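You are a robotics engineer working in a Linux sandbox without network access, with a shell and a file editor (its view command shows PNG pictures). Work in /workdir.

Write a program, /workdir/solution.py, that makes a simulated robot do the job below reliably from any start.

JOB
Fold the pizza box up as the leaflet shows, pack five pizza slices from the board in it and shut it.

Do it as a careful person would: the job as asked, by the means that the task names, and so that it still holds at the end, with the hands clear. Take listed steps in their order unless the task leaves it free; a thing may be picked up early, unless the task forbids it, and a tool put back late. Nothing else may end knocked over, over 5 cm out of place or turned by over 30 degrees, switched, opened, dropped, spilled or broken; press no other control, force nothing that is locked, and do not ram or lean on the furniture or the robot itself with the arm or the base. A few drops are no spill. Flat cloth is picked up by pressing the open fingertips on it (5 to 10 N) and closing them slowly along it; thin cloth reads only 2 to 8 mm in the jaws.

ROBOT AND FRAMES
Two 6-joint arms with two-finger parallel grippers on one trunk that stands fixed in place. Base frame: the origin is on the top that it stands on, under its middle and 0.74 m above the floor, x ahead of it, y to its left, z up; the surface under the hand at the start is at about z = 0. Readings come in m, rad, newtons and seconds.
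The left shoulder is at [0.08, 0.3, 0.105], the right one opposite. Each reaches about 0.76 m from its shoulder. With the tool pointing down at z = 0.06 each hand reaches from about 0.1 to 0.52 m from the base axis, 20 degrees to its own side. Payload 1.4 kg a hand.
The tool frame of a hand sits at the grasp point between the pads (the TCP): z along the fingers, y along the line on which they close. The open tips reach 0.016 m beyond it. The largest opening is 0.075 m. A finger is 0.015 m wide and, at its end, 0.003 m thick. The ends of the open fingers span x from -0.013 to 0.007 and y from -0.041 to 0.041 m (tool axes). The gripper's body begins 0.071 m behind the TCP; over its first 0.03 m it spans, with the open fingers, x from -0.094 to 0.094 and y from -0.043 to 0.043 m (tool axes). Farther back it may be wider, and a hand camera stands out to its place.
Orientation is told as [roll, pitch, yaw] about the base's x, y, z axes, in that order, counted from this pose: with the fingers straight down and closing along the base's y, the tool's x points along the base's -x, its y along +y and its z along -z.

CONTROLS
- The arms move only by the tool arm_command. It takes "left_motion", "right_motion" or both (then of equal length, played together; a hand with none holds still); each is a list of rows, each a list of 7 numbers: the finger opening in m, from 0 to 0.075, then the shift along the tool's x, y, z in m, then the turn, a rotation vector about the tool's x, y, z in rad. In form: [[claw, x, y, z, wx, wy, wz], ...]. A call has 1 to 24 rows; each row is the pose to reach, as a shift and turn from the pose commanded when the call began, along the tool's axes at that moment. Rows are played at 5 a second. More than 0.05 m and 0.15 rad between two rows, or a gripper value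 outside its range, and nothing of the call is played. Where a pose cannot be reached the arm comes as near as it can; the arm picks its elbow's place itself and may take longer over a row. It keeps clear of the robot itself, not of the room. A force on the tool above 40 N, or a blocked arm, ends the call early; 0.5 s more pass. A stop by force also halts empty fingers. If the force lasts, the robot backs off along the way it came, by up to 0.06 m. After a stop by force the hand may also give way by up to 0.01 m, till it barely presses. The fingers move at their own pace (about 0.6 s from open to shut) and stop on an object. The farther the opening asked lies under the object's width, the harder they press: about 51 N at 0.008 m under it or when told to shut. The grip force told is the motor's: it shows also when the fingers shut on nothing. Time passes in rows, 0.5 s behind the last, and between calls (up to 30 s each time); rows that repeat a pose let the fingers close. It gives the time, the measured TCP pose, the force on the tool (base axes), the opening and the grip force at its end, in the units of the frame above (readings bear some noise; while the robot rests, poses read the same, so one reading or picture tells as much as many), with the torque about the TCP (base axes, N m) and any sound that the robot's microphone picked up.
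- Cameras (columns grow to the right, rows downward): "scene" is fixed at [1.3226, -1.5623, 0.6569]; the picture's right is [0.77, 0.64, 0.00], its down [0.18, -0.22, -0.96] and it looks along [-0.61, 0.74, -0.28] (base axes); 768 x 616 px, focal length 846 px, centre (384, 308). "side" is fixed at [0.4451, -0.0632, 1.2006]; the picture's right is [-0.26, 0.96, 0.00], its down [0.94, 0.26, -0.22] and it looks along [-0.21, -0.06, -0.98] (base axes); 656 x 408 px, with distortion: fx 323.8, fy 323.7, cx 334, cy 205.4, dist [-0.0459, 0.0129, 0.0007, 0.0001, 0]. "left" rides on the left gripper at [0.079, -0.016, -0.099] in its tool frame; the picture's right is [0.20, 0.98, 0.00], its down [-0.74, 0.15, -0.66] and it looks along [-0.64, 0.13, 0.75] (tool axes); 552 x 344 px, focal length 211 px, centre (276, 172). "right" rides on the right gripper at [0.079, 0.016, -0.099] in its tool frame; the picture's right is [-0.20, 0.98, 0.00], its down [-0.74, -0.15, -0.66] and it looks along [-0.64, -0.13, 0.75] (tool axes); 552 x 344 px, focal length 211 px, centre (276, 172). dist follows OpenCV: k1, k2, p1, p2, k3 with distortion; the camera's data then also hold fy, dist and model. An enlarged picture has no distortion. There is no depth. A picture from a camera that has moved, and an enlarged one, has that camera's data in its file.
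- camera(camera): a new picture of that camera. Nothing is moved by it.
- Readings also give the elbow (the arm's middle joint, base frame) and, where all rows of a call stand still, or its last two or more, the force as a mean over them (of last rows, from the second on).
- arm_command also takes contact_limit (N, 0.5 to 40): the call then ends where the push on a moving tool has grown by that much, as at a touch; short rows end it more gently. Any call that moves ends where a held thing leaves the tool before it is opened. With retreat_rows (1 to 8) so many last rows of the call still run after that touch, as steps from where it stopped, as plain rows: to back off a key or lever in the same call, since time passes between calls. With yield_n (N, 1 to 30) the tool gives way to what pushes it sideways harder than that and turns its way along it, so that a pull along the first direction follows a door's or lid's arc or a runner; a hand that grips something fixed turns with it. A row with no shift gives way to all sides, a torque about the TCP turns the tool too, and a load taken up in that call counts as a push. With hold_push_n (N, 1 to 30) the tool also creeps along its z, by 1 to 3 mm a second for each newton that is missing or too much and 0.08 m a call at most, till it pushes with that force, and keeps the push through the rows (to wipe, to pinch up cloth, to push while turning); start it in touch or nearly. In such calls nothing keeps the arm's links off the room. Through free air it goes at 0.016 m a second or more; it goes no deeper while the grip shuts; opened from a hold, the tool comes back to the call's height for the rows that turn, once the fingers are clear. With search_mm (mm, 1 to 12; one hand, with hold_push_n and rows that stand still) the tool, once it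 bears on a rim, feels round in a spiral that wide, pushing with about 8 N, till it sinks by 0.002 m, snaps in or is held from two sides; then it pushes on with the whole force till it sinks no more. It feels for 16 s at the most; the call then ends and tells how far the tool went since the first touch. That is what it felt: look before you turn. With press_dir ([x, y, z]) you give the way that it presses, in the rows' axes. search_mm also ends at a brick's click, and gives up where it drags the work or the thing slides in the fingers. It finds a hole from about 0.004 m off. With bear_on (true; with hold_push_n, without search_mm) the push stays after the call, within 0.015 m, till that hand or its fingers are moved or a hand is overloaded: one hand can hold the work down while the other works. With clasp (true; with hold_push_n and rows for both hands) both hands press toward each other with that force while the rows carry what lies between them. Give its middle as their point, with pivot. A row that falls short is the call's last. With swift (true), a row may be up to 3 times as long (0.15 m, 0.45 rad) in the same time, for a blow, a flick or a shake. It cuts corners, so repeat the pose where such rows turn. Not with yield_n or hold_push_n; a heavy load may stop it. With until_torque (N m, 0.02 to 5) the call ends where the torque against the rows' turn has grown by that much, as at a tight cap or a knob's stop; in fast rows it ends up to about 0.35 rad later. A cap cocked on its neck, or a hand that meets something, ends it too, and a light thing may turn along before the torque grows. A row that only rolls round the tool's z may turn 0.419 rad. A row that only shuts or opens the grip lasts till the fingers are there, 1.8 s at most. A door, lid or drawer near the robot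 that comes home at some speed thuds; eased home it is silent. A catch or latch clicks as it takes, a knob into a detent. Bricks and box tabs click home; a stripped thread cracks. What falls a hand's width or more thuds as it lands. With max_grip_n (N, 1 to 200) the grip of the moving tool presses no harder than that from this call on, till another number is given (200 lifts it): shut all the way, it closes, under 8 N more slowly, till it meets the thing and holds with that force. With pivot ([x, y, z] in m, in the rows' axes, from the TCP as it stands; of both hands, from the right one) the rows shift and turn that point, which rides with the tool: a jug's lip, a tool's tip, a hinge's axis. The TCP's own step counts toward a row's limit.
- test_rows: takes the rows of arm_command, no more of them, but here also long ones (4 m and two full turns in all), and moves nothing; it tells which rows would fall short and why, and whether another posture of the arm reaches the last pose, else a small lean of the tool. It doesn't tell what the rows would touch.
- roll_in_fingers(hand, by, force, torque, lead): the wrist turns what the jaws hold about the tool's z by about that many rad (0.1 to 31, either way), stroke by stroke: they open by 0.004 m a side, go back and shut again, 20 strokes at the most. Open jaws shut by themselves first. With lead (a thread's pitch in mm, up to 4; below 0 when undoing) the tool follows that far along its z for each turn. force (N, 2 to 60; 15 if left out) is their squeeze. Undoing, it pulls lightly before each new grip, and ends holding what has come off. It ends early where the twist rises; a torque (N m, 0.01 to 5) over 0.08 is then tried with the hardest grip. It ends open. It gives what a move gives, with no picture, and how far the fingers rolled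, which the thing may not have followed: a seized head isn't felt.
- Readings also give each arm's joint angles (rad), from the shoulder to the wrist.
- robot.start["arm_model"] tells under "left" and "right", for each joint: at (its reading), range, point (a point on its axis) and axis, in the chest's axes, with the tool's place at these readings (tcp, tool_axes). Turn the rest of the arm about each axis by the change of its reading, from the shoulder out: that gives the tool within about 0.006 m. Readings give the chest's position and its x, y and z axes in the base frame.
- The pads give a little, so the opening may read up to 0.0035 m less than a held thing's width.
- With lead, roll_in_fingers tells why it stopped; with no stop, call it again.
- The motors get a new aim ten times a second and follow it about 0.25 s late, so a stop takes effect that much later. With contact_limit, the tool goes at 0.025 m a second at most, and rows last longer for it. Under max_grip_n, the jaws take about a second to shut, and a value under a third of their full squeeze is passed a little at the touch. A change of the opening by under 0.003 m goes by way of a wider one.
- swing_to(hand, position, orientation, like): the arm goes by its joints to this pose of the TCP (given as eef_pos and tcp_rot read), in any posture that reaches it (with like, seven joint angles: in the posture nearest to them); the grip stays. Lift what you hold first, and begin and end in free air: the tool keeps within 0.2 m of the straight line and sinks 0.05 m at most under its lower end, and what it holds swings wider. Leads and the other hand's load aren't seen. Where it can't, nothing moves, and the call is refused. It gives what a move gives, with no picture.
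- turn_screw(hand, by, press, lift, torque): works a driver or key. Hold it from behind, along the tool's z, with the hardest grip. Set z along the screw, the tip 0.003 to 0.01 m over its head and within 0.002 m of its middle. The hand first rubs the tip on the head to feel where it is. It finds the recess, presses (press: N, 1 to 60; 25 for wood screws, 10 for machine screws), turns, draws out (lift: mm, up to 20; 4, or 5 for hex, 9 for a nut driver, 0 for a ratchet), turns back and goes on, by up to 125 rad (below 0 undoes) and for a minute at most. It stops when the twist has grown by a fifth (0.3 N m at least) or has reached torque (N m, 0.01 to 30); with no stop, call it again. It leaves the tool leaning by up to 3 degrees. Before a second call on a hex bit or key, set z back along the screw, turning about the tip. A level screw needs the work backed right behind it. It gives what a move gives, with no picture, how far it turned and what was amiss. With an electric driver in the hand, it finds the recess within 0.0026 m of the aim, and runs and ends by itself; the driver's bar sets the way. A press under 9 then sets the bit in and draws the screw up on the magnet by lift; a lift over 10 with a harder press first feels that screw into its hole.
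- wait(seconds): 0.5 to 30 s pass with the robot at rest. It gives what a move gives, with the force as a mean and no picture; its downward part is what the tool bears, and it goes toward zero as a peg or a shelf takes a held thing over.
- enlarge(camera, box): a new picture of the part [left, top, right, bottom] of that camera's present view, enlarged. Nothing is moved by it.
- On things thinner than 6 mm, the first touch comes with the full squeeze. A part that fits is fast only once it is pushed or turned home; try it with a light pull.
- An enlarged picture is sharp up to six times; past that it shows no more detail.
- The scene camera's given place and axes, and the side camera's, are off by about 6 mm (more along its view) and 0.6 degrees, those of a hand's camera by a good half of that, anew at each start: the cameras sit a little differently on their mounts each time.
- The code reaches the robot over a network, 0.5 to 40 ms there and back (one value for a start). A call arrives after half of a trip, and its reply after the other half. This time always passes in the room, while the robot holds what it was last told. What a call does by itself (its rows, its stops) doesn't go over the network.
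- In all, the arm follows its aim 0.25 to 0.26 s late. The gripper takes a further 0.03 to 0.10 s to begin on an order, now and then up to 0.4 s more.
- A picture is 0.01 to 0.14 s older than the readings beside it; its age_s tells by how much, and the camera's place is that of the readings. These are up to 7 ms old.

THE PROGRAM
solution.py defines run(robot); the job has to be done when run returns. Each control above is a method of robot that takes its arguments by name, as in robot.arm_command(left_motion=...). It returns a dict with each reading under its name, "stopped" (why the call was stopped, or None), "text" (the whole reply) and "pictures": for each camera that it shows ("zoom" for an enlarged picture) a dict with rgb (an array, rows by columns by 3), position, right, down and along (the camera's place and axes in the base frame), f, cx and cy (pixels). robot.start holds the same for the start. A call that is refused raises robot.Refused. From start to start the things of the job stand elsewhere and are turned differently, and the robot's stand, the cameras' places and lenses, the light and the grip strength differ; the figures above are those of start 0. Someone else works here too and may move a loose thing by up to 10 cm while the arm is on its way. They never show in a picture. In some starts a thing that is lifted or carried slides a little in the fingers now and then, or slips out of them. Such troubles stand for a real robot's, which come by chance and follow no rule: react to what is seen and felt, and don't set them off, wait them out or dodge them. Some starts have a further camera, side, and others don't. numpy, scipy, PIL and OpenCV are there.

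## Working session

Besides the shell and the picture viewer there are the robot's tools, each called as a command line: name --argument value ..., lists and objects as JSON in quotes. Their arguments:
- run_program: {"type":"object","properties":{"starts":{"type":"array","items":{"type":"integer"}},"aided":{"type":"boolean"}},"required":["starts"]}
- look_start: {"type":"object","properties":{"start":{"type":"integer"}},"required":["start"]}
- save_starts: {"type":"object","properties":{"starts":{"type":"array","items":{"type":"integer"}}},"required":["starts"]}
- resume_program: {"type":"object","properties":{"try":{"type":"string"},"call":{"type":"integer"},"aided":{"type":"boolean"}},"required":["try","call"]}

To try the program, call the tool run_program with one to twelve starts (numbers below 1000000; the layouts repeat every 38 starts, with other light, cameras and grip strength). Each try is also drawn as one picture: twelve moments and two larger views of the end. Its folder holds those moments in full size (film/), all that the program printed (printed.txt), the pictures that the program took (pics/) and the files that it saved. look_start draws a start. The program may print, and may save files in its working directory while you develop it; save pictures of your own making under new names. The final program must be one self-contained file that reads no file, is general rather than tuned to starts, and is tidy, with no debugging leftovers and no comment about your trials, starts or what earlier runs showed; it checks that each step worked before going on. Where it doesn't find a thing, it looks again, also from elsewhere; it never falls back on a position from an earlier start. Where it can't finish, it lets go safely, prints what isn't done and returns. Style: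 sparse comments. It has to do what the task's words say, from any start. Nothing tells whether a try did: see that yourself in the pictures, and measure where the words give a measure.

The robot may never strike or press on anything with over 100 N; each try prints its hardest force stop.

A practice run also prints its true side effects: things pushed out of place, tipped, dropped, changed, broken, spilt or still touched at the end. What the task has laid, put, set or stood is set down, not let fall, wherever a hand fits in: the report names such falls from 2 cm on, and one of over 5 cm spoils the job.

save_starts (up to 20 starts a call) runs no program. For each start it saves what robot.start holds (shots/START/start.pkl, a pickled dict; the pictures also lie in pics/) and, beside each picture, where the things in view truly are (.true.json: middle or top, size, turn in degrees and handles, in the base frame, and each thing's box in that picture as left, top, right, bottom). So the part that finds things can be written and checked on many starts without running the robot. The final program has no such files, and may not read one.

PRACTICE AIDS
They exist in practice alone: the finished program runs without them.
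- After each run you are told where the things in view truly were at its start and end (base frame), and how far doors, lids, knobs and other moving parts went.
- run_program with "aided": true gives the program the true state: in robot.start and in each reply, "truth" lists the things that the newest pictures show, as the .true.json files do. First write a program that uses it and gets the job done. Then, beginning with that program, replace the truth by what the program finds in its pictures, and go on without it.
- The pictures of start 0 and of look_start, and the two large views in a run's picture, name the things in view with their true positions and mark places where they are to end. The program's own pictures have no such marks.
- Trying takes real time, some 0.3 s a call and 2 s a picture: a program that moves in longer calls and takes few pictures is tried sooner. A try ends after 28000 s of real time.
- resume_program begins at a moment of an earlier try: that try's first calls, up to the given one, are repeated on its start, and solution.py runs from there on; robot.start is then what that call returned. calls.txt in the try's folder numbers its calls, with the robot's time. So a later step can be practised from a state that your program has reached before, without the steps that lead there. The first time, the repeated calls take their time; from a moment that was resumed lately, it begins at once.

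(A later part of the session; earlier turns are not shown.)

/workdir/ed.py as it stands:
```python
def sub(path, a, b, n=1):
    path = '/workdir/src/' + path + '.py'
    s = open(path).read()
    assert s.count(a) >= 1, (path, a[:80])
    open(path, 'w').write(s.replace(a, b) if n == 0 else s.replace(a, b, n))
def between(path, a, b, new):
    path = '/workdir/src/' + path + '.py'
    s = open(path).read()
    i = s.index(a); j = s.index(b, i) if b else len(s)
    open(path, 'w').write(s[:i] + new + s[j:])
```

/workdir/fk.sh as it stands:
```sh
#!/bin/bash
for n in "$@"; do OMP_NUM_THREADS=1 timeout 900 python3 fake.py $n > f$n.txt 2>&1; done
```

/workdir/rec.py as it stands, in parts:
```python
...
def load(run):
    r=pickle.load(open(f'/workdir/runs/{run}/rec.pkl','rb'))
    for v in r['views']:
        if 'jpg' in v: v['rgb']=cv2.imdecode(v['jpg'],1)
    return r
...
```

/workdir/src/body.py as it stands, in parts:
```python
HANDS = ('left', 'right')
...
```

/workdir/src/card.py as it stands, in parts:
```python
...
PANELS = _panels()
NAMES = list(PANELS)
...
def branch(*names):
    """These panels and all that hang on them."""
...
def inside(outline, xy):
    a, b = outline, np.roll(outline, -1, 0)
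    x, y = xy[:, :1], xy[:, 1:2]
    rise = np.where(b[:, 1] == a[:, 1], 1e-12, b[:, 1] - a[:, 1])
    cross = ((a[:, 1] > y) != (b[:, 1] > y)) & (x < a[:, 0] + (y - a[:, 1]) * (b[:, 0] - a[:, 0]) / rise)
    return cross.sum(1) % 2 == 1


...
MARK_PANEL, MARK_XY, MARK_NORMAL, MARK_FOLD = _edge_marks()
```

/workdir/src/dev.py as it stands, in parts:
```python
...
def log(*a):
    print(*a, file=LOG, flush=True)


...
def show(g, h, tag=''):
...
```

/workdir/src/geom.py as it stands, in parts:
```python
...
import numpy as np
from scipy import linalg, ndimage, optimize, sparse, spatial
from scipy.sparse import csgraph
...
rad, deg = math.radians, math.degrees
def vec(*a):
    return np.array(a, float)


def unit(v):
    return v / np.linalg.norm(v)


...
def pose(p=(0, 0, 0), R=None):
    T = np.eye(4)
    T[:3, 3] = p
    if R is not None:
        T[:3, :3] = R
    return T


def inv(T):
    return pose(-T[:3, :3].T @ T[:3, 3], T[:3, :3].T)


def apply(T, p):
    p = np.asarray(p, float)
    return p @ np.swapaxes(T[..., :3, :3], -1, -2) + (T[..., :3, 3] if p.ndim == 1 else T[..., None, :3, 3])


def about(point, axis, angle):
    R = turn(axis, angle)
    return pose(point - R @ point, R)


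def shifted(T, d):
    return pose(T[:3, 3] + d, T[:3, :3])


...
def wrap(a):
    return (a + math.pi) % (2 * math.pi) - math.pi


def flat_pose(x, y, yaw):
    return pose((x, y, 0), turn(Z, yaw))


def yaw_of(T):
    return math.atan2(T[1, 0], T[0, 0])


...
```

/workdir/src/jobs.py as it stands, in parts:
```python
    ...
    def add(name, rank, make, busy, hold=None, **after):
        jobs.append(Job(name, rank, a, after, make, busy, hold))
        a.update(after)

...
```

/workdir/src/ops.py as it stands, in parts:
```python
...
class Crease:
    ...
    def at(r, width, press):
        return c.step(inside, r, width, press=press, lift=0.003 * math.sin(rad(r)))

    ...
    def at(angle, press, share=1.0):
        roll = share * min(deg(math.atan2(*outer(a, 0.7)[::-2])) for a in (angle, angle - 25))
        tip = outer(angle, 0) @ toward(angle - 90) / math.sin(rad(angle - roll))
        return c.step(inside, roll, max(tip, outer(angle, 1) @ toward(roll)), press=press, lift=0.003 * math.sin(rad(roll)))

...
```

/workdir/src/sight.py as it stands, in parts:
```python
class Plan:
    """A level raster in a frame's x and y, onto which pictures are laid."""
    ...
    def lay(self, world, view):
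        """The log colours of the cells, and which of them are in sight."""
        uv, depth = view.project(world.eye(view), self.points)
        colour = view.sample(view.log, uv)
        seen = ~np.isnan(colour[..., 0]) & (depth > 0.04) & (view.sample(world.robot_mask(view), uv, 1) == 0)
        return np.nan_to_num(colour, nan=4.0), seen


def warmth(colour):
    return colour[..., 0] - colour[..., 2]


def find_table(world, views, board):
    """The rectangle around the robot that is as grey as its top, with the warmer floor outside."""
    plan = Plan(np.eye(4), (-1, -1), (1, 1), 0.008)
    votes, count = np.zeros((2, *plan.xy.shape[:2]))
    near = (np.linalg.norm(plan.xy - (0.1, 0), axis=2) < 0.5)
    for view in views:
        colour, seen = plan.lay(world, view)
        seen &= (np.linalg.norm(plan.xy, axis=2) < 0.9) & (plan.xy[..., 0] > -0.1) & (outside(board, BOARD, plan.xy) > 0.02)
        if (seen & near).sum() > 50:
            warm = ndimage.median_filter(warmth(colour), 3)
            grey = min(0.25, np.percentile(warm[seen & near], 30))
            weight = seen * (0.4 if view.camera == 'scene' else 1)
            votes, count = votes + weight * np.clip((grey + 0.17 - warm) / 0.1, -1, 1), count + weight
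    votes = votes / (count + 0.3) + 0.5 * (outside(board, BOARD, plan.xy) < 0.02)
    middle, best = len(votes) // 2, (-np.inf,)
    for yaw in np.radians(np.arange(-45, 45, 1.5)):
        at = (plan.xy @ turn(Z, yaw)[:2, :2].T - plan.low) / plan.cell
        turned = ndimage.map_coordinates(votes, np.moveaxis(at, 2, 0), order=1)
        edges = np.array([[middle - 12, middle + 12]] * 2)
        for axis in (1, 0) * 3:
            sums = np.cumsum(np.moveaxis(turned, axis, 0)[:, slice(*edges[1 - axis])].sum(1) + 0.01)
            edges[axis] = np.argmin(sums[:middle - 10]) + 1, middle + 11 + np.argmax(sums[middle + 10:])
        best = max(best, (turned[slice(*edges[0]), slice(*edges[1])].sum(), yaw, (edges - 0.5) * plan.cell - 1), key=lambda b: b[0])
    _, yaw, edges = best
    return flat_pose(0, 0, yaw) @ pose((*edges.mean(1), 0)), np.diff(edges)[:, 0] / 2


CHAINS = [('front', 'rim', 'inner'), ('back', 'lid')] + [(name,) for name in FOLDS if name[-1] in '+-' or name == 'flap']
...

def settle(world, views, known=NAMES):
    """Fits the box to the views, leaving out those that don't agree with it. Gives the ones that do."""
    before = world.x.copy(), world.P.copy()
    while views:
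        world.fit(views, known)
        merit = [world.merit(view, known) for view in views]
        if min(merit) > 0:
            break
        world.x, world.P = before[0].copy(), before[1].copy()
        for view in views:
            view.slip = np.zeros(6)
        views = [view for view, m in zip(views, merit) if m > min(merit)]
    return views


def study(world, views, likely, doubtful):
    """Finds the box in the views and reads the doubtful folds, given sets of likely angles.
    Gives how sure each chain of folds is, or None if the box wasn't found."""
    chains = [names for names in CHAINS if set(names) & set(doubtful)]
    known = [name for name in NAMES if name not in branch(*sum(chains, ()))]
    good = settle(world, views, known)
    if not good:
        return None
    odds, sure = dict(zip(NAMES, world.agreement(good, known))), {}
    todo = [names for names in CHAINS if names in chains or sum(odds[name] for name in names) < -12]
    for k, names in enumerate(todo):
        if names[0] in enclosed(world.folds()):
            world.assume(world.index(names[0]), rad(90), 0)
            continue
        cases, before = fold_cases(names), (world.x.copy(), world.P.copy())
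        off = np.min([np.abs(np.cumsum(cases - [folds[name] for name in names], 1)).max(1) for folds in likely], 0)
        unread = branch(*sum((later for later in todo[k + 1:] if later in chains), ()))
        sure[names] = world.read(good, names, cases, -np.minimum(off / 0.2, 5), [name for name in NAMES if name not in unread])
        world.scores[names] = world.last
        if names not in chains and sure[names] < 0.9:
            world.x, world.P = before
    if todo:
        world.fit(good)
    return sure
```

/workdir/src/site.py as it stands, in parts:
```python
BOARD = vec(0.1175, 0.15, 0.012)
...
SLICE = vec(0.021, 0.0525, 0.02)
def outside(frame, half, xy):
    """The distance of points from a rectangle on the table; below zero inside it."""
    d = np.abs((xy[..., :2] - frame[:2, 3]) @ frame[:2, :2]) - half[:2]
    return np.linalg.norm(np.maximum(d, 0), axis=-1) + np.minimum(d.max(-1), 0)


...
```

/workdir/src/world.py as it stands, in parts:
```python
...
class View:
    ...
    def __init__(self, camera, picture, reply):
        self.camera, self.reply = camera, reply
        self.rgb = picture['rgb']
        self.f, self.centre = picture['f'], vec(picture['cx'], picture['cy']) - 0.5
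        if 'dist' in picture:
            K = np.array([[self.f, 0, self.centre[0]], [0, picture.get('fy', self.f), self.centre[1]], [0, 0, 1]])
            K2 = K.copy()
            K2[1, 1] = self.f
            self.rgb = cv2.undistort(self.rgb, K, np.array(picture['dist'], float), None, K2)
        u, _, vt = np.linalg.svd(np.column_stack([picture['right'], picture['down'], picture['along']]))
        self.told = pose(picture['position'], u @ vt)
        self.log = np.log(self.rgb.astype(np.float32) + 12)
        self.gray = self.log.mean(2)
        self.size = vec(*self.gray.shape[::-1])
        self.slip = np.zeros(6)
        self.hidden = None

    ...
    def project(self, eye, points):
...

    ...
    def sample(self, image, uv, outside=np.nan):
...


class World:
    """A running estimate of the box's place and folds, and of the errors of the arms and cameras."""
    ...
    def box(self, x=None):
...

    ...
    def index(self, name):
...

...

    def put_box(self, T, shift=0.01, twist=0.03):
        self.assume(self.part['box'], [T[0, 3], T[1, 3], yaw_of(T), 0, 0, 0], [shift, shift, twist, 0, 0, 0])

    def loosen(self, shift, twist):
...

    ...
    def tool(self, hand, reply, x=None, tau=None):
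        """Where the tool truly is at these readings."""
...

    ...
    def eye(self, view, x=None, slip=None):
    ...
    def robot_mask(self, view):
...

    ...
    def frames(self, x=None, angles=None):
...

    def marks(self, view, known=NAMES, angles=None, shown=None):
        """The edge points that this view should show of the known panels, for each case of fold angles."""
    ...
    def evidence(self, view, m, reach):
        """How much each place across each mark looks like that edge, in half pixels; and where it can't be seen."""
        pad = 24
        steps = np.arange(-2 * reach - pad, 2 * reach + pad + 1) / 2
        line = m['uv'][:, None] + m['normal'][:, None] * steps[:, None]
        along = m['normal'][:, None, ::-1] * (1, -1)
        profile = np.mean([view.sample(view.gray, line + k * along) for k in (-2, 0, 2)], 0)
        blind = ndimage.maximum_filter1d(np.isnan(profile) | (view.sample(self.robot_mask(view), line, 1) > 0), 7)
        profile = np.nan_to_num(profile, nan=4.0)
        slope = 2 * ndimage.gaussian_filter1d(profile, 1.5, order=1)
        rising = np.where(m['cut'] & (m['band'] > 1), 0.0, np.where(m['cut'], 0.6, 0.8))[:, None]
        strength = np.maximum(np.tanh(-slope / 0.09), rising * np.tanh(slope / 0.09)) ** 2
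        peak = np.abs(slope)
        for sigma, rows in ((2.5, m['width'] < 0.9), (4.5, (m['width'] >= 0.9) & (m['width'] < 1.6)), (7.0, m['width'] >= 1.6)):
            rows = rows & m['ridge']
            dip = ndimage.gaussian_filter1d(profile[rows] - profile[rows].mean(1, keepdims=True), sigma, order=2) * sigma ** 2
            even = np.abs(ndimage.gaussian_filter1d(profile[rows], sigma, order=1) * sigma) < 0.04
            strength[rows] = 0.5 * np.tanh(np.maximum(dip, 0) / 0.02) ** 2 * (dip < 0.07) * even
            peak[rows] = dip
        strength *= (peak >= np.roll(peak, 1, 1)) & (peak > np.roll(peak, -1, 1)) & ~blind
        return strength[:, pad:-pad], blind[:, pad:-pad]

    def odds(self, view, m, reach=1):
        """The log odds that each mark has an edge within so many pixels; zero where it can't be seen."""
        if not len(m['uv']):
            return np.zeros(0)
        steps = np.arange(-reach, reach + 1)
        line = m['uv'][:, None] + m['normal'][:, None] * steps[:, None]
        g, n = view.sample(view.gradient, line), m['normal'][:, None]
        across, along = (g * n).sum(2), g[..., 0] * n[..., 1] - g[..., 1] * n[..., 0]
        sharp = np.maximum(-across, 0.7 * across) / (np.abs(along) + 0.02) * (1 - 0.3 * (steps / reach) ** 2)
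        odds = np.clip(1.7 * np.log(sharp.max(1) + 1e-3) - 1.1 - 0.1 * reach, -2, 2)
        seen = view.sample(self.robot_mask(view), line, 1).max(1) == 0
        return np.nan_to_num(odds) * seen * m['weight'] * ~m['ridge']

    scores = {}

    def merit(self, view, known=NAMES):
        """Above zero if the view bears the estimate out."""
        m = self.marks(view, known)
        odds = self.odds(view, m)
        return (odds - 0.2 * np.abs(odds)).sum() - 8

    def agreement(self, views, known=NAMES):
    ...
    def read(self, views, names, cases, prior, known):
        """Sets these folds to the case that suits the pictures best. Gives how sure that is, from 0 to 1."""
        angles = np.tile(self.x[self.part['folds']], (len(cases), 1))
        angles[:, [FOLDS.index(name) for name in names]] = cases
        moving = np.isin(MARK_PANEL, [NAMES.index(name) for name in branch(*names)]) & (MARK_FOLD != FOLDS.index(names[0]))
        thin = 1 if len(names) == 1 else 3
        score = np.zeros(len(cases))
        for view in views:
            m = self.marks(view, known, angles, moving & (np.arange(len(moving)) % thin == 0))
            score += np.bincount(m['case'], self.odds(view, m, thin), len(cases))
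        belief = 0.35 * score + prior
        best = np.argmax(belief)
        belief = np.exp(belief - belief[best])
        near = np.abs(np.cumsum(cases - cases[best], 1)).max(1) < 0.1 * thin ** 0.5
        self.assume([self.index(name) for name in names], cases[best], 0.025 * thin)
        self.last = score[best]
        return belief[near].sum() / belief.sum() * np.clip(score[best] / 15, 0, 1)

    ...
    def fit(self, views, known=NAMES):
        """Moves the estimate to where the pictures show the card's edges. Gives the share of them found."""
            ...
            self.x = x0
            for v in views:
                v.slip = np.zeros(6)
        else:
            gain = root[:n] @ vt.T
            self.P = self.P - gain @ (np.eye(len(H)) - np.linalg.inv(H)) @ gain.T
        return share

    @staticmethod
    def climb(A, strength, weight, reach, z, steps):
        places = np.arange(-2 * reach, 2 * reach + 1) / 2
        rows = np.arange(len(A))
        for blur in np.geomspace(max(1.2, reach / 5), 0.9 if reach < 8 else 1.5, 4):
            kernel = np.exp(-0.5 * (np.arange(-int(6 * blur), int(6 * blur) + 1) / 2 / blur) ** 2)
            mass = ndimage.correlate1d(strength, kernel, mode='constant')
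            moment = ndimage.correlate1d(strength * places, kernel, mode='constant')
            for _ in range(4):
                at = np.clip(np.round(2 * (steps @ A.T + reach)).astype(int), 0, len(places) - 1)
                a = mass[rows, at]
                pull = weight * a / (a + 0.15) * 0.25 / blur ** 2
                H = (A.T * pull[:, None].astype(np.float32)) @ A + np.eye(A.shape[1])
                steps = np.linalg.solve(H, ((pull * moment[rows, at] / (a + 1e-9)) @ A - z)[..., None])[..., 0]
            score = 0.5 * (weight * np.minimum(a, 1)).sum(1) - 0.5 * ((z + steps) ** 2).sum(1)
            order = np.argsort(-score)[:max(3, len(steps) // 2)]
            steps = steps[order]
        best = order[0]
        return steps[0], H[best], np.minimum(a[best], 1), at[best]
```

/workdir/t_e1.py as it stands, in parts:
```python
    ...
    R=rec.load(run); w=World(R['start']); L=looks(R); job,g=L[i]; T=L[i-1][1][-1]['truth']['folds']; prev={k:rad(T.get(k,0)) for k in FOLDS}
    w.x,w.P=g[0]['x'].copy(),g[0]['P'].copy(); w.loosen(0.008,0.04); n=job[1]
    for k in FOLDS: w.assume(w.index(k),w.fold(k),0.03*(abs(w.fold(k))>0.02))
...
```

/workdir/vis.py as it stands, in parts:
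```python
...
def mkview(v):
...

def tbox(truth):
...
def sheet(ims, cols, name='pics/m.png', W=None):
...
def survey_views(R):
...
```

```bash
cd /workdir; python3 - <<'EOF'
from ed import *
sub('world','''        self.gray = self.log.mean(2)
''','''        self.gray, self.warm = self.log.mean(2), self.log[..., 0] - self.log[..., 2]
''')
sub('world','''        strength *= (peak >= np.roll''','''        strength *= np.clip(0.3 + 10 * self.tan(view, m, line), 0.2, 1) ** (m['cut'] & (m['band'] > 1))[:, None]
        strength *= (peak >= np.roll''')
between('world','    def odds(self','    scores = {}','''    @staticmethod
    def tan(view, m, line):
        """How much warmer than its surroundings the strip is where each mark's cut face would show."""
        near, face, far = (view.sample(view.warm, line + (m['normal'] * d[:, None])[:, None])
                           for d in (0 * m['band'] - 2.5, m['band'] / 2, m['band'] + 2.5))
        return np.nan_to_num(face - (near + far) / 2)

    def odds(self, view, m, reach=1, fresh=1.0):
        """The log odds that each mark has an edge within so many pixels; zero where it can't be seen."""
        if not len(m['uv']):
            return np.zeros(0)
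        steps = np.arange(-reach, reach + 1)
        line = m['uv'][:, None] + m['normal'][:, None] * steps[:, None]
        g, n = view.sample(view.gradient, line), m['normal'][:, None]
        across, along = (g * n).sum(2), g[..., 0] * n[..., 1] - g[..., 1] * n[..., 0]
        edge = np.clip(1.7 * np.log(np.maximum(-across, 0.7 * across) / (np.abs(along) + 0.02) + 1e-3) - 1.1, -2, 2 * fresh)
        face = np.clip(40 * (self.tan(view, m, line) - 0.04), -1.5, 2)
        odds = np.where((m['cut'] & (m['band'] > 0.8))[:, None], 0.5 * edge + face, edge) - 0.5 * (steps / reach) ** 2 - 0.1 * reach
        seen = view.sample(self.robot_mask(view), line, 1).max(1) == 0
        return np.nan_to_num(odds.max(1)) * seen * m['weight'] * ~m['ridge']

''')
sub('world','''            score += np.bincount(m['case'], self.odds(view, m, thin), len(cases))
''','''            (a, b), depth = view.project(self.eye(view), hinge)
            apart = np.abs((m['uv'] - a) @ unit((b - a)[::-1] * (1, -1))) / (0.003 * view.f / max(0.05, depth[0]) + thin)
            score += np.bincount(m['case'], self.odds(view, m, thin, np.clip(apart[:, None] - 0.7, 0, 1)), len(cases))
''')
sub('world','''        score = np.zeros(len(cases))
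''','''        score, panel = np.zeros(len(cases)), PANELS[names[0]]
        middle = panel['point'] + np.abs(panel['axis']) * np.r_[panel['outline'].mean(0), 0]
        hinge = apply(self.frames()[NAMES.index(panel['parent'])], [middle, middle + 0.01 * panel['axis']])
''')
between('sight','def settle','    odds, sure =','''def settle(world, views, known=NAMES):
    """Fits the box to the views, leaving out those that don't agree with it. Gives the ones that do, and their merit."""
    before = world.state(views)
    while views:
        world.fit(views, known)
        merit = [world.merit(view, known) for view in views]
        if min(merit) > 0:
            return views, sum(merit)
        world.restore(before)
        views = [view for view, m in zip(views, merit) if m > min(merit)]
    return [], 0


def best_of(world, views, attempts):
    """Tries each of these: a shift of the box, how far it may be off, and the panels to go by. Keeps the best fit."""
    before, results = world.state(views), []
    for move, shift, known in attempts:
        world.x[:3] += move
        world.loosen(shift, 4 * shift)
        results.append((*settle(world, views, known), world.state(views)))
        world.restore(before)
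    good, merit, state = max(results, key=lambda r: r[1])
    if good:
        world.restore(state)
    return good, merit


def study(world, views, likely, doubtful):
    """Finds the box in the views and reads the doubtful folds, given sets of likely angles.
    Gives how sure each chain of folds is, or None if the box wasn't found."""
    chains = [names for names in CHAINS if set(names) & set(doubtful)]
    known = [name for name in NAMES if name not in branch(*sum(chains, ()))]
    good, merit = best_of(world, views, [(0, 0.008, known)])
    if merit < 80 or len(good) < len(views):
        good, merit = best_of(world, views, [(0, 0.008 * (not good), known), (0, 0.008, NAMES), (0, 0.025, known), (0, 0.025, NAMES)])
    if not good:
        return None
''')
sub('sight',"(world.x.copy(), world.P.copy())","world.state()")
sub('sight',"            world.x, world.P = before\n","            world.restore(before)\n")
sub('world','''    def put_box(self''','''    def state(self, views=()):
        return self.x.copy(), self.P.copy(), [(view, view.slip) for view in views]

    def restore(self, state):
        self.x, self.P = state[0].copy(), state[1].copy()
        for view, slip in state[2]:
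            view.slip = slip

    def put_box(self''')
EOF
sed -i 's/; w.loosen(0.008,0.04)//' t_e.py t_e1.py
export OMP_NUM_THREADS=1; time (python3 t_e.py no 045_start39 045_start41 045_start43 > e1.txt &  python3 t_e.py no 045_start52 045_start90 045_start49 > e2.txt; wait); cat e1.txt e2.txt | sed "s/'//g"
```

```text
lost 6 of 141 [(41, 18, drag), (43, 24, drag), (43, 25, drag), (43, 52, shut), (43, 53, drag), (43, 54, raise)]
back 9 sure 9 bad&sure 0 bad&unsure 0 median -0.8 mad 0.8
ear 17 sure 10 bad&sure 0 bad&unsure 6 median 0.3 mad 0.4
flap 11 sure 11 bad&sure 0 bad&unsure 0 median -0.5 mad 0.5
front 15 sure 12 bad&sure 0 bad&unsure 1 median 0.0 mad 1.0
heel 10 sure 10 bad&sure 0 bad&unsure 0 median 0.1 mad 0.3
side 49 sure 45 bad&sure 0 bad&unsure 0 median -0.1 mad 0.5
wing 25 sure 23 bad&sure 0 bad&unsure 2 median 0.0 mad 0.6
52 22 (lock, front) front sure 0.80 est [96, 77, 96] true [90, 80, 99] score 58 
90 21 (lock, front) front sure 0.77 est [100, 73, 71] true [89, 89, 90] score 51 
90 31 (pry, flap) flap sure 1.00 est [23] true [51] score 78 
lost 1 of 138 [(90, 43, drag)]
back 15 sure 15 bad&sure 0 bad&unsure 0 median 0.1 mad 0.3
ear 11 sure 9 bad&sure 0 bad&unsure 2 median -0.3 mad 0.4
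flap 11 sure 11 bad&sure 1 bad&unsure 0 median -0.2 mad 0.8
front 10 sure 8 bad&sure 0 bad&unsure 2 median 0.4 mad 1.5
heel 10 sure 10 bad&sure 0 bad&unsure 0 median -0.1 mad 0.5
side 54 sure 53 bad&sure 0 bad&unsure 1 median -0.1 mad 0.4
wing 23 sure 22 bad&sure 0 bad&unsure 1 median 0.0 mad 0.4
real	5m0.615s
user	8m58.221s
sys	0m9.703s
```

```bash
cd /workdir; python3 - <<'EOF'
from ed import *
between('sight','def warmth','def find_table','''    def fall(self, value, seen, blur):
        """The direction in which a value drops from cell to cell, as complex numbers of up to unit size."""
        g = -(ndimage.gaussian_filter(value, 0.7, (1, 0)) + 1j * ndimage.gaussian_filter(value, 0.7, (0, 1)))
        return ndimage.gaussian_filter(g / (np.abs(g) + 0.07) * ndimage.binary_erosion(seen, iterations=2), blur / self.cell)

    def match(self, field, spots, weights, headings):
        """How well a pattern of weights at spots (x + iy) suits the field, for each heading and each cell as its origin."""
        shape = [fft.next_fast_len(n + int(np.abs(spots).max() / self.cell)) for n in field.shape]
        spectrum, out = fft.fft2(field, shape), []
        for spin in np.exp(1j * np.asarray(headings)):
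            kernel, p = np.zeros(shape, np.complex64), np.round(spots * spin / self.cell)
            np.add.at(kernel, (p.real.astype(int), p.imag.astype(int)), weights * (spin if np.iscomplexobj(weights) else 1))
            out.append(fft.ifft2(spectrum * fft.fft2(kernel).conj()).real[:field.shape[0], :field.shape[1]])
        return np.array(out)

    def peaks(self, score, headings, apart):
        """The best places in turn, as score and pose, each this far from those before it."""
        best, which = score.max(0), score.argmax(0)
        while best.max() > -np.inf:
            i = np.unravel_index(best.argmax(), best.shape)
            yield best[i], self.frame @ flat_pose(*self.xy[i], headings[which[i]])
            best[np.linalg.norm(self.xy - self.xy[i], axis=2) < apart] = -np.inf


def warmth(colour):
    return colour[..., 0] - colour[..., 2]


def outline_places(world, views, plan, value, outline, normals, headings):
    """Places where the value drops outward all along this outline."""
    field = sum(plan.fall(value(colour), seen, 0.012 if view.camera in HANDS else 0.008)
                for view in views for colour, seen in [plan.lay(world, view)])
    return plan.peaks(plan.match(field, outline @ (1, 1j), normals @ (1, 1j), headings), headings, 0.05)


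def find_blank(world, views):
    """Searches the table for the flat blank, either way round. Tells whether it was found."""
    beyond = MARK_XY + 0.012 * MARK_NORMAL
    rim = ~np.any([inside(panel['outline'], beyond) for panel in PANELS.values()], 0)
    places = outline_places(world, views, Plan(np.eye(4), (-0.3, -0.9), (0.95, 0.9), 0.008), lambda colour: colour.mean(2),
                            MARK_XY[rim], MARK_NORMAL[rim], np.radians(np.arange(0, 360, 4)))
    before, results = world.state(views), []
    for _, T in itertools.islice(places, 2):
        for flip in (0, math.pi):
            world.put_box(T @ about(-0.066 * X, Z, flip), 0.015, 0.05)
            shown = sorted(views, key=lambda view: -np.abs(world.odds(view, world.marks(view))).sum() * (1 + (view.camera not in HANDS)))
            results.append((sum(settle(world, [view])[1] for view in shown[:5]), world.state(views), shown[5:]))
            world.restore(before)
    merit, state, rest = max(results, key=lambda r: r[0])
    world.restore(state)
    return merit + sum(settle(world, [view])[1] for view in rest) > 300


def find_board(world, views, near):
    """The board, whose middle lies near this point."""
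    s = np.linspace(-0.95, 0.95, 40)
    outline = np.array([(k, t)[::d] for d in (1, -1) for k in (1, -1) for t in s])
    plan = Plan(pose((*near[:2], 0)), (-0.34, -0.34), (0.34, 0.34), 0.004, BOARD[2])
    places = outline_places(world, views, plan, warmth, outline * BOARD[:2], np.trunc(outline), np.radians(np.arange(0, 180, 2)))
    return next(T for _, T in places if np.linalg.norm(T[:2, 3] - near[:2]) < 0.16)


def _topping():
    """The yellowness of a slice's top and its surroundings: cheese, two discs of sausage, sauce and crust."""
    x, y = (a.ravel() for a in np.meshgrid(np.arange(-29, 30, 2), np.arange(-61, 62, 2)))
    value = np.select([(np.abs(x) > 21) | (np.abs(y) > 52), y > 39, y > 33, np.minimum(np.hypot(x, y + 27), np.hypot(x, y - 5)) < 13],
                      [0, 0.15, -0.5, -0.8], 0.4)
    return (x + 1j * y) / 1000, value - value.mean()


TOPPING = _topping()


def yellowness(colour):
    return np.clip(colour @ (-1, 2, -1), -0.8, 0.5)


def slice_fit(world, view, T, height):
    """How like a slice the picture is at this place (up to 1), and how much of the place is in sight."""
    spots, pattern = TOPPING
    uv, depth = view.project(world.eye(view), apply(T, np.column_stack([spots.real, spots.imag, 0 * pattern + height]))[:, None])
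    value = yellowness(view.sample(view.log, uv))[:, 0]
    seen = ~np.isnan(value) & (depth[:, 0] > 0.03) & (view.sample(world.robot_mask(view), uv, 1)[:, 0] == 0)
    if seen.mean() < 0.3:
        return 0, 0
    a, b = value[seen] - value[seen].mean(), pattern[seen] - pattern[seen].mean()
    return a @ b / np.sqrt((a @ a + 0.004 * len(a)) * (b @ b) + 1e-9), seen.mean()


def find_slices(world, view, near, half, ground):
    """The slices that this view shows lying at this height around a point: worth of the sighting, and pose."""
    plan, headings = Plan(pose((*near[:2], 0)), (-half, -half), (half, half), 0.004, ground + SLICE[2]), np.radians(np.arange(0, 360, 10))
    colour, seen = plan.lay(world, view)
    if not (seen & (yellowness(colour) < -0.3)).any():
        return []
    found = []
    for score, T in itertools.islice(plan.peaks(plan.match(yellowness(colour) * seen, *TOPPING, headings), headings, 0.036), 12):
        if score < 0.15 * (TOPPING[1] ** 2).sum():
            break
        fits = [optimize.minimize(lambda p: -slice_fit(world, view, T @ flat_pose(*p), ground + SLICE[2])[0], start, method='Nelder-Mead',
                                  options=dict(initial_simplex=start + np.diag([0.003, 0.003, 0.08, 0])[:, :3], xatol=0.01, fatol=0.002))
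                for start in (vec(0, 0, 0), vec(0, -0.022, math.pi))]
        T = T @ flat_pose(*min(fits, key=lambda fit: fit.fun).x)
        like, seen = slice_fit(world, view, T, ground + SLICE[2])
        if like > 0.55 and seen > 0.5:
            found.append((like * seen, shifted(T, ground * Z)))
    return distinct(found)


def distinct(sightings):
    kept = []
    for worth, T in sorted(sightings, key=lambda s: -s[0]):
        if all(outside(U, SLICE, T[:3, 3]) > 0.012 for _, U in kept):
            kept.append((worth, T))
    return kept


''')
sub('geom','from scipy import linalg,','from scipy import fft, linalg,')
EOF
cat > t_g1.py <<'EOF'
from vis import *
for run in sys.argv[2:]:
    R=rec.load(run); w=World(R['start']); views=[v for v in survey_views(R) if v.camera!='side' or sys.argv[1]=='all']; t=time.time()
    T=[v for v in R['views'] if v['job'][0]=='calibrate'][0]['truth']; T=[v for v in R['views'] if v['job'][0]=='survey'][-1]['truth']
    ok=find_blank(w,views); B=tbox(T); t1=time.time()
    for v in R['views']:
        if v['job'][0]=='calibrate': settle(w,[mkview(v)])
    t2=time.time()
    S=distinct([(s[0]*(0.7 if v.camera=='scene' else 1),s[1]) for v in views for s in find_slices(w,v,vec(0.3,0),0.8,BOARD[2])]); t3=time.time()
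    b=find_board(w,views,np.mean([s[1][:3,3] for s in S],0))
    errs=[]
    for worth,P in S:
        tt=min(T['slices'],key=lambda t:np.linalg.norm(t['centre'][:2]-P[:2,3])); errs.append(np.r_[(P[:2,3]-tt['centre'][:2])*1e3,deg(wrap(yaw_of(P)-rad(tt['yaw']))),worth*100].round().astype(int).tolist())
    print(run,ok,'box',(w.x[:2]-B[:2,3])*1e3,round(deg(wrap(w.x[2]-yaw_of(B))),1),'board',(b[:2,3]-T['board']['centre'][:2])*1e3,round(deg(wrap(2*(yaw_of(b)-rad(T['board']['yaw'])))/2)),errs,'t %.0f %.0f %.0f'%(t1-t,t3-t2,time.time()-t3),flush=True)
EOF
export OMP_NUM_THREADS=1; pkill -f fk.sh; pkill -f fake.py; time (python3 t_g1.py no 045_start39 045_start41 045_start43 045_start45 > e1.txt &  python3 t_g1.py no 045_start52 045_start54 045_start49 045_start90 > e2.txt; wait); cat e1.txt e2.txt | sed "s/, /,/g"
```

```text
045_start39 True box [ 3.3 -0.4] -0.3 board [  9.7 -16.2] 1 [[22,6,-179,78],[3,2,-1,77],[21,7,179,68],[3,-3,6,63],[22,8,-180,60]] t 9 16 0
045_start41 True box [-4.9 -2.5] -0.1 board [-3.5  4.6] 2 [[9,-17,-177,69],[-12,1,0,66],[11,-13,-179,63],[-10,-2,2,63]] t 9 10 0
045_start43 True box [0.6 1. ] 0.2 board [ 2.6 -0.9] -1 [[-14,16,-179,75],[-13,17,176,74],[-4,-1,0,67],[-14,14,180,65],[-11,19,-176,47]] t 7 11 0
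045_start45 True box [-5.3 -0.1] 0.6 board [  1.1 -12.1] 0 [[-8,-2,1,73],[-6,-1,3,69],[-22,11,-179,57],[-21,12,-177,49],[-21,12,-179,43]] t 7 10 0
045_start52 True box [-9.4  0. ] 0.2 board [-8.3  7.1] -1 [[-8,2,2,72],[-9,1,1,69],[-7,-2,4,69],[12,4,179,68],[-7,1,0,48]] t 8 15 0
045_start54 True box [ 1.2 -1. ] -0.2 board [ 0.5 -0.5] -1 [[1,-2,1,73],[-1,-2,4,71],[-2,-21,-180,69],[-2,-2,-3,66],[-2,-24,-178,54]] t 7 11 0
045_start49 True box [15.4 -2.3] -0.7 board [ 25.7 -16.4] -1 [[36,-9,-180,79],[23,1,0,71],[16,-4,3,69],[36,-8,179,67],[16,-1,-3,60]] t 6 10 0
045_start90 True box [-8.8 -2.2] 0.0 board [-6.9  9.7] 1 [[-6,0,1,71],[14,1,179,70],[-7,-3,4,68],[12,2,179,66],[-5,0,-3,52]] t 6 10 0
real	1m32.328s
user	2m33.867s
sys	0m21.993s
```

```bash
cd /workdir; cat > t_s1.py <<'EOF'
from vis import *
acc=[]
for run in sys.argv[1:]:
    R=rec.load(run); w=World(R['start'])
    v=[u for u in R['views'] if u['camera']=='side' and u['job'][0] in('raise','pack0') and len(u['truth']['slices'])>=4][-1]; w.x=v['x']; view=mkview(v)
    S=find_slices(w,view,vec(*v['truth']['board']['centre']),0.22,0.012); print([(round(s[0],2),round(deg(yaw_of(s[1])))) for s in S],[t['yaw'] for t in v['truth']['slices']])
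    for _,T in S:
        plan=Plan(T,(-0.035,-0.09),(0.035,0.09),0.001,0.02); c,s=plan.lay(w,view); acc.append(c)
ims=[np.clip(np.exp(c)-12,0,255).astype(np.uint8) for c in acc[:12]]
sheet(ims,4,W=362)
EOF
python3 t_s1.py 045_start41 045_start39 045_start52
```

```text
[(np.float64(0.75), -123), (np.float64(0.74), 57), (np.float64(0.71), 63), (np.float64(0.63), -120)] [32.0, 59.0, 56.0, 60.0, 61.0]
[(np.float64(0.75), -79), (np.float64(0.72), 106), (np.float64(0.63), -76), (np.float64(0.56), 101)] [29.0, 103.0, 104.0, 97.0, 99.0]
[(np.float64(0.75), -86), (np.float64(0.69), 100), (np.float64(0.66), 94), (np.float64(0.65), -83)] [-58.0, 93.0, 97.0, 98.0, 91.0]
```

View /workdir/pics/m.png

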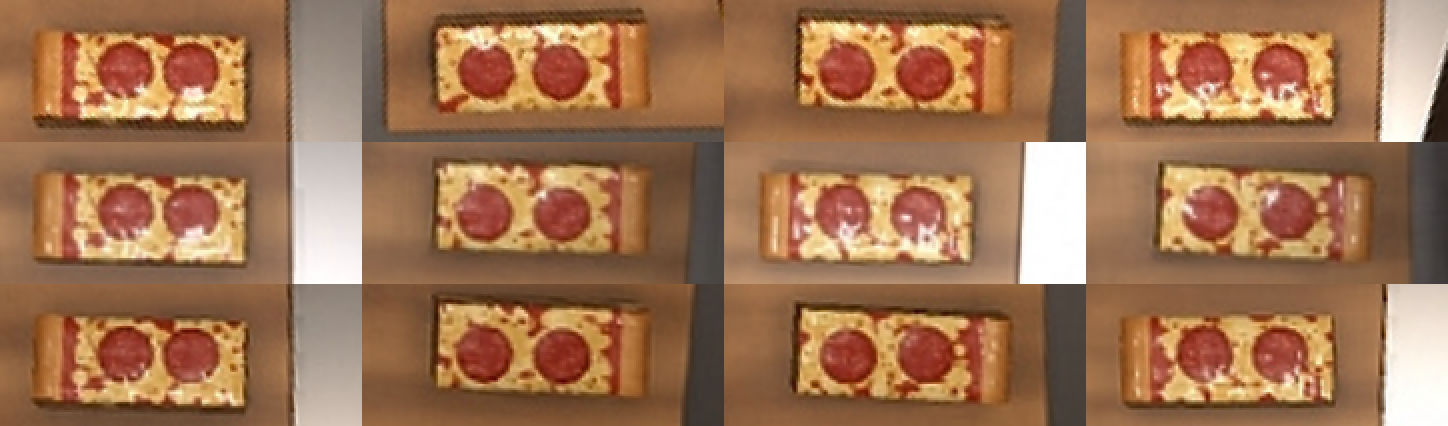

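```bash
cd /workdir; cat > t_s1.py <<'EOF'
from vis import *
acc=[]
for run in sys.argv[1:]:
    R=rec.load(run); w=World(R['start'])
    for v in [u for u in R['views'] if u['camera'] in('side','left','right') and u['job'][0][:4]=='pack' and len(u['truth']['slices'])>=2][:8:2]:
        w.x=v['x']; view=mkview(v)
        for _,T in find_slices(w,view,vec(*v['truth']['board']['centre']),0.2,0.012):
            t=min(v['truth']['slices'],key=lambda t:np.linalg.norm(t['centre'][:2]-T[:2,3]))
            if abs(wrap(yaw_of(T)-rad(t['yaw'])))>2: T=T@flat_pose(0,-0.02,math.pi)
            plan=Plan(T,(-0.035,-0.08),(0.035,0.08),0.001,0.02); c,s=plan.lay(w,view); c[~s]=np.nan; acc.append(c)
A=np.array(acc); print(len(A)); np.set_printoptions(precision=0)
for name,f in dict(yel=yellowness(A),warm=warmth(A),rg=A[...,0]-A[...,1],g=A[...,1]-np.nanmean(A[:,14:56,28:132,1],(1,2))[:,None,None]).items():
    m=np.nanmean(f,0)*100
    print(name,'centre',m[30:41].mean(0)[::4]); print(name,'border',(m[16:20].mean(0)+m[51:55].mean(0))[::4]/2); print(name,'across',m[:,65:75].mean(1)[::3])
print(np.arange(-80,81,4))
EOF
python3 t_s1.py 045_start41 045_start39 045_start52 045_start90 2>/dev/null | sed 's/\. */ /g; s/  */ /g'
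```

```text
29
yel centre [ -0 1 2 2 1 3 7 18 25 28 -4 -48 -56 -59 -58 -53 -31 17 28 -4 -52 -59 -60 -57 -56 -38 12 20 -12 -44 11 16 16 22 5 5 4 4 4 
 3 3 ]
yel border [ -1 -1 -0 -1 -1 1 3 17 21 12 17 25 25 25 24 21 16 12 18 21 21 24 22 24 24 21 26 22 5 -33 11 16 17 17 5 4 4 5 4 
 4 3 ]
yel across [ 2 2 3 8 8 19 24 27 28 25 19 15 14 14 20 26 20 10 5 4 1 1 1 2 ]
warm centre [ 37 49 53 55 55 62 67 84 74 79 106 111 108 108 107 102 105 79 72 101 110 107 108 106 106 106 90 75 96 114 89 91 104 126 73 71 70 71 70 
 57 57 ]
warm border [ 38 47 52 52 51 58 63 78 84 88 80 69 67 70 71 86 85 80 80 83 85 82 78 75 65 79 84 70 88 125 92 92 104 114 76 70 71 72 68 
 60 58 ]
warm across [63 62 65 80 80 76 74 78 72 76 79 82 83 79 72 76 77 85 88 81 69 68 71 64 ]
rg centre [19 24 26 27 27 30 30 33 24 25 55 79 82 83 83 77 68 31 22 52 81 83 84 82 81 72 39 27 54 79 39 38 44 52 34 33 33 33 33 27 27 ]
rg border [19 24 26 26 26 28 30 30 32 38 31 22 21 22 24 32 35 34 31 31 32 29 28 25 21 29 29 24 42 79 41 38 44 48 35 33 33 34 32 28 27 ]
rg across [30 30 31 36 36 29 25 26 22 26 30 34 35 32 26 25 29 38 42 38 34 34 35 31 ]
g centre [ 4 -9 -7 -9 -11 -17 -21 -10 34 34 -17 -48 -51 -54 -54 -48 -40 19 38 -12 -50 -50 -50 -46 -46 -35 13 37 -1 -38 21 18 2 -30 -19 -16 -7 -4 -17 
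 -16 -16 ]
g border [ -3 -16 -16 -17 -17 -20 -21 -8 12 5 15 31 34 31 29 14 12 15 20 21 19 24 27 30 39 27 26 37 11 -45 14 14 -1 -22 -19 -11 -6 -8 -16 
 -18 -16 ]
g across [-10 -12 -19 -31 -12 29 37 33 38 31 23 17 15 19 30 31 27 10 -16 -46 -36 -28 -28 -9 ]
[-80 -76 -72 -68 -64 -60 -56 -52 -48 -44 -40 -36 -32 -28 -24 -20 -16 -12 -8 -4 0 4 8 12 16 20 24 28 32 36 40 44 48 52 56 60 64 68 72 76 80]
```

```bash
cd /workdir; python3 - <<'EOF'
from ed import *
between('sight','def _topping','def distinct','''def _topping():
    """Spots on and around a slice's top, their yellowness (cheese, sauce, crust, sausage), and how alike all slices are there."""
    x, y = (a.ravel() for a in np.meshgrid(np.arange(-28, 29, 2), np.arange(-62, 63, 2)))
    sausage = np.minimum(np.hypot(x, y + 26), np.hypot(x, y - 8))
    value = np.select([(np.abs(x) > 21) | (np.abs(y) > 53), y > 39, y > 33, sausage < 13.5], [0, 0.15, -0.4, -0.6], 0.28)
    return (x + 1j * y) / 1000, value - value.mean(), np.select([sausage < 9, sausage < 17], [0.3, 0.05], 1)


SPOTS, TOPPING, ALIKE = _topping()


def yellowness(colour):
    return np.clip(colour @ (-1, 2, -1), -0.7, 0.4)


def slice_fit(view, eye, T):
    """How like a slice the picture is at this place (up to 1), and how much of the place is in sight."""
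    uv, depth = view.project(eye, apply(T, np.column_stack([SPOTS.real, SPOTS.imag, 0 * ALIKE + SLICE[2]]))[None])
    colour = view.sample(view.log, uv)[0]
    seen = ~np.isnan(colour[:, 0]) & (depth[0] > 0.03) & (view.sample(view.hidden, uv, 1)[0] == 0)
    if seen.mean() < 0.3:
        return 0, 0
    cov = np.cov(yellowness(colour[seen]) + 0.3 * colour[seen, 1], TOPPING[seen], aweights=ALIKE[seen])
    return cov[0, 1] / np.sqrt((cov[0, 0] + 0.004) * cov[1, 1] + 1e-9), seen.mean()


def find_slices(world, view, near, half, ground):
    """The slices that this view shows lying at this height around a point: worth of the sighting, and pose."""
    plan = Plan(pose((*near[:2], ground)), (-half, -half), (half, half), 0.004, SLICE[2])
    colour, seen = plan.lay(world, view)
    red = ndimage.binary_opening(seen & (yellowness(colour) < -0.25) & (colour[..., 0] - colour[..., 1] > 0.4), np.ones((3, 3)))
    if not red.any():
        return []
    plan = Plan(plan.frame, plan.xy[red].min(0) - 0.06, plan.xy[red].max(0) + 0.06, 0.004, SLICE[2])
    colour, seen = plan.lay(world, view)
    found, eye, headings = [], world.eye(view), np.radians(np.arange(0, 360, 12))
    for score, T in itertools.islice(plan.peaks(plan.match(yellowness(colour) * seen, SPOTS, TOPPING, headings), headings, 0.036), 10):
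        if score < 0.25 * TOPPING @ TOPPING:
            break
        fits = [optimize.minimize(lambda p: -slice_fit(view, eye, T @ flat_pose(*p))[0], start, method='Nelder-Mead',
                                  options=dict(initial_simplex=start + np.diag([0.003, 0.003, 0.08, 0])[:, :3], xatol=0.01, fatol=0.002))
                for start in (vec(0, 0, 0), vec(0, -0.018, math.pi))]
        T = T @ flat_pose(*min(fits, key=lambda fit: fit.fun).x)
        like, seen = slice_fit(view, eye, T)
        if like > 0.5 and seen > 0.5:
            found.append((like * seen, T))
    return distinct(found)


''')
EOF
grep -n "SPOTS" src/jobs.py | head -3
export OMP_NUM_THREADS=1; time (python3 t_g1.py no 045_start39 045_start41 045_start43 045_start45 > e1.txt &  python3 t_g1.py no 045_start52 045_start54 045_start49 045_start90 > e2.txt; wait); cat e1.txt e2.txt | sed "s/, /,/g"
cat > t_s2.py <<'EOF'
from vis import *
for run in sys.argv[1:]:
    R=rec.load(run); w=World(R['start']); out=[]
    off=[v['x'][:2]-v['truth']['box']['centre'][:2] for v in R['views'] if v['job'][0]=='pry'][0]
    for v in [u for u in R['views'] if u['camera'] in HANDS and u['job'][0][:4]=='pack' and u['truth']['slices']]:
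        w.x=v['x']; view=mkview(v); tip=w.tool(v['camera'],v['reply'])[:3,3]
        if v['reply'][v['camera']+'_width']<0.06 or np.abs(apply(inv(w.box()),tip)[:2]/(0.09,0.135)).max()<1: continue
        t=min(v['truth']['slices'],key=lambda t:np.linalg.norm(t['centre'][:2]-tip[:2]))
        S=find_slices(w,view,tip,0.16,0.012)
        if not S: out.append(None); continue
        worth,P=min(S,key=lambda s:np.linalg.norm(s[1][:2,3]-t['centre'][:2]-off))
        out.append(np.r_[(P[:2,3]-t['centre'][:2]-off)@P[:2,:2]*1e3,deg(wrap(yaw_of(P)-rad(t['yaw']))),worth*100,len(S)].round().astype(int).tolist())
    print(run,out)
EOF
python3 t_s2.py 045_start39 045_start41 045_start49 045_start52 045_start77 045_start90 045_start43 044_start39 044_start52 | sed "s/, /,/g"
```

```text
5:BASE_SPOTS = [(u, v) for u in (-0.045, 0, 0.04) for v in (-0.07, 0, 0.07)]
6:FLAT_SPOTS = BASE_SPOTS + [(u, v) for u in (-0.18, -0.105, 0.105, 0.155) for v in (-0.06, 0, 0.06)]
72:                add(('crack', name), 1, ear_ways(name, a['side' + name[-1]], a[name], (top, 120, 90)), busy, FLAT_SPOTS, **{name: 55})
045_start39 True box [ 3.3 -0.4] -0.3 board [ 11.2 -16.3] 1 [[4,1,-1,82],[4,1,1,78],[5,-4,3,78],[3,2,2,76],[2,1,0,65]] t 8 4 0
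045_start41 True box [-4.9 -2.5] -0.1 board [-5.   4.1] 2 [[-6,-7,2,78],[-7,-4,0,64],[-7,-4,4,63],[-11,-4,0,62],[-11,-8,-5,52]] t 7 2 0
045_start43 True box [0.6 1. ] 0.2 board [ 4.2 -0.8] -1 [[-1,1,0,82],[-2,-1,2,78],[-1,1,-2,78],[-4,0,0,73],[0,3,0,53]] t 6 3 0
045_start45 True box [-5.3 -0.1] 0.6 board [  0.3 -10.5] 0 [[-8,-1,0,79],[-9,2,0,76],[-8,-2,1,60],[-19,11,-179,43],[-18,11,-179,39]] t 7 3 0
045_start52 True box [-9.4  0. ] 0.2 board [-7.5  6.5] -1 [[-7,-1,2,81],[-7,1,1,79],[-7,1,1,76],[-7,0,0,74],[-7,4,-1,46]] t 7 5 0
045_start54 True box [ 1.2 -1. ] -0.2 board [ 0.8 -0.8] -1 [[-1,-4,1,79],[-1,-3,1,76],[1,-2,1,76],[-5,-2,-2,68],[2,-2,1,58]] t 8 4 0
045_start49 True box [15.4 -2.3] -0.7 board [ 25.1 -15. ] -1 [[17,-3,0,81],[17,-3,1,80],[16,-2,0,76],[17,-3,1,75],[16,-2,-3,66]] t 7 2 0
045_start90 True box [-8.8 -2.2] 0.0 board [-6.5  8.4] 1 [[-6,-2,1,80],[-6,-1,1,78],[-6,-2,1,74],[-6,-2,0,70],[-5,0,-1,55]] t 7 3 0
045_start39 [[4,2,0,73,3],[3,1,1,66,2],[2,1,3,69,3],[1,-1,1,74,1],[2,2,1,70,1]]
045_start41 [[-1,-1,0,73,4],[0,-2,-1,74,2],[3,-2,0,72,2],[-1,-1,0,68,2],[0,-2,1,67,1],[-1,0,1,72,1]]
045_start49 [[3,0,0,69,2],[4,-6,1,70,3],[3,-7,-2,78,2],[2,0,0,72,1],[4,-8,-1,74,1]]
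045_start52 [[2,-3,-1,80,3],[0,-2,-1,77,2],[0,-1,0,71,1],[1,-2,0,75,2],[-1,-3,0,74,1]]
045_start77 [[7,8,0,70,3],[6,4,1,63,2],[3,6,2,68,3],[5,1,2,72,1],[5,5,2,69,1]]
045_start90 [[1,-3,-2,75,3],[1,-3,0,71,2],[1,-2,0,65,1],[1,-3,0,71,2],[-4,-2,-1,69,1],[0,-2,-1,71,1]]
045_start43 [[2,1,-1,69,4],[2,1,-1,77,2],[1,1,0,73,1],[2,0,-1,70,2],[2,2,1,67,1]]
044_start39 []
044_start52 []
real	0m55.308s
user	1m39.504s
sys	0m7.292s
```

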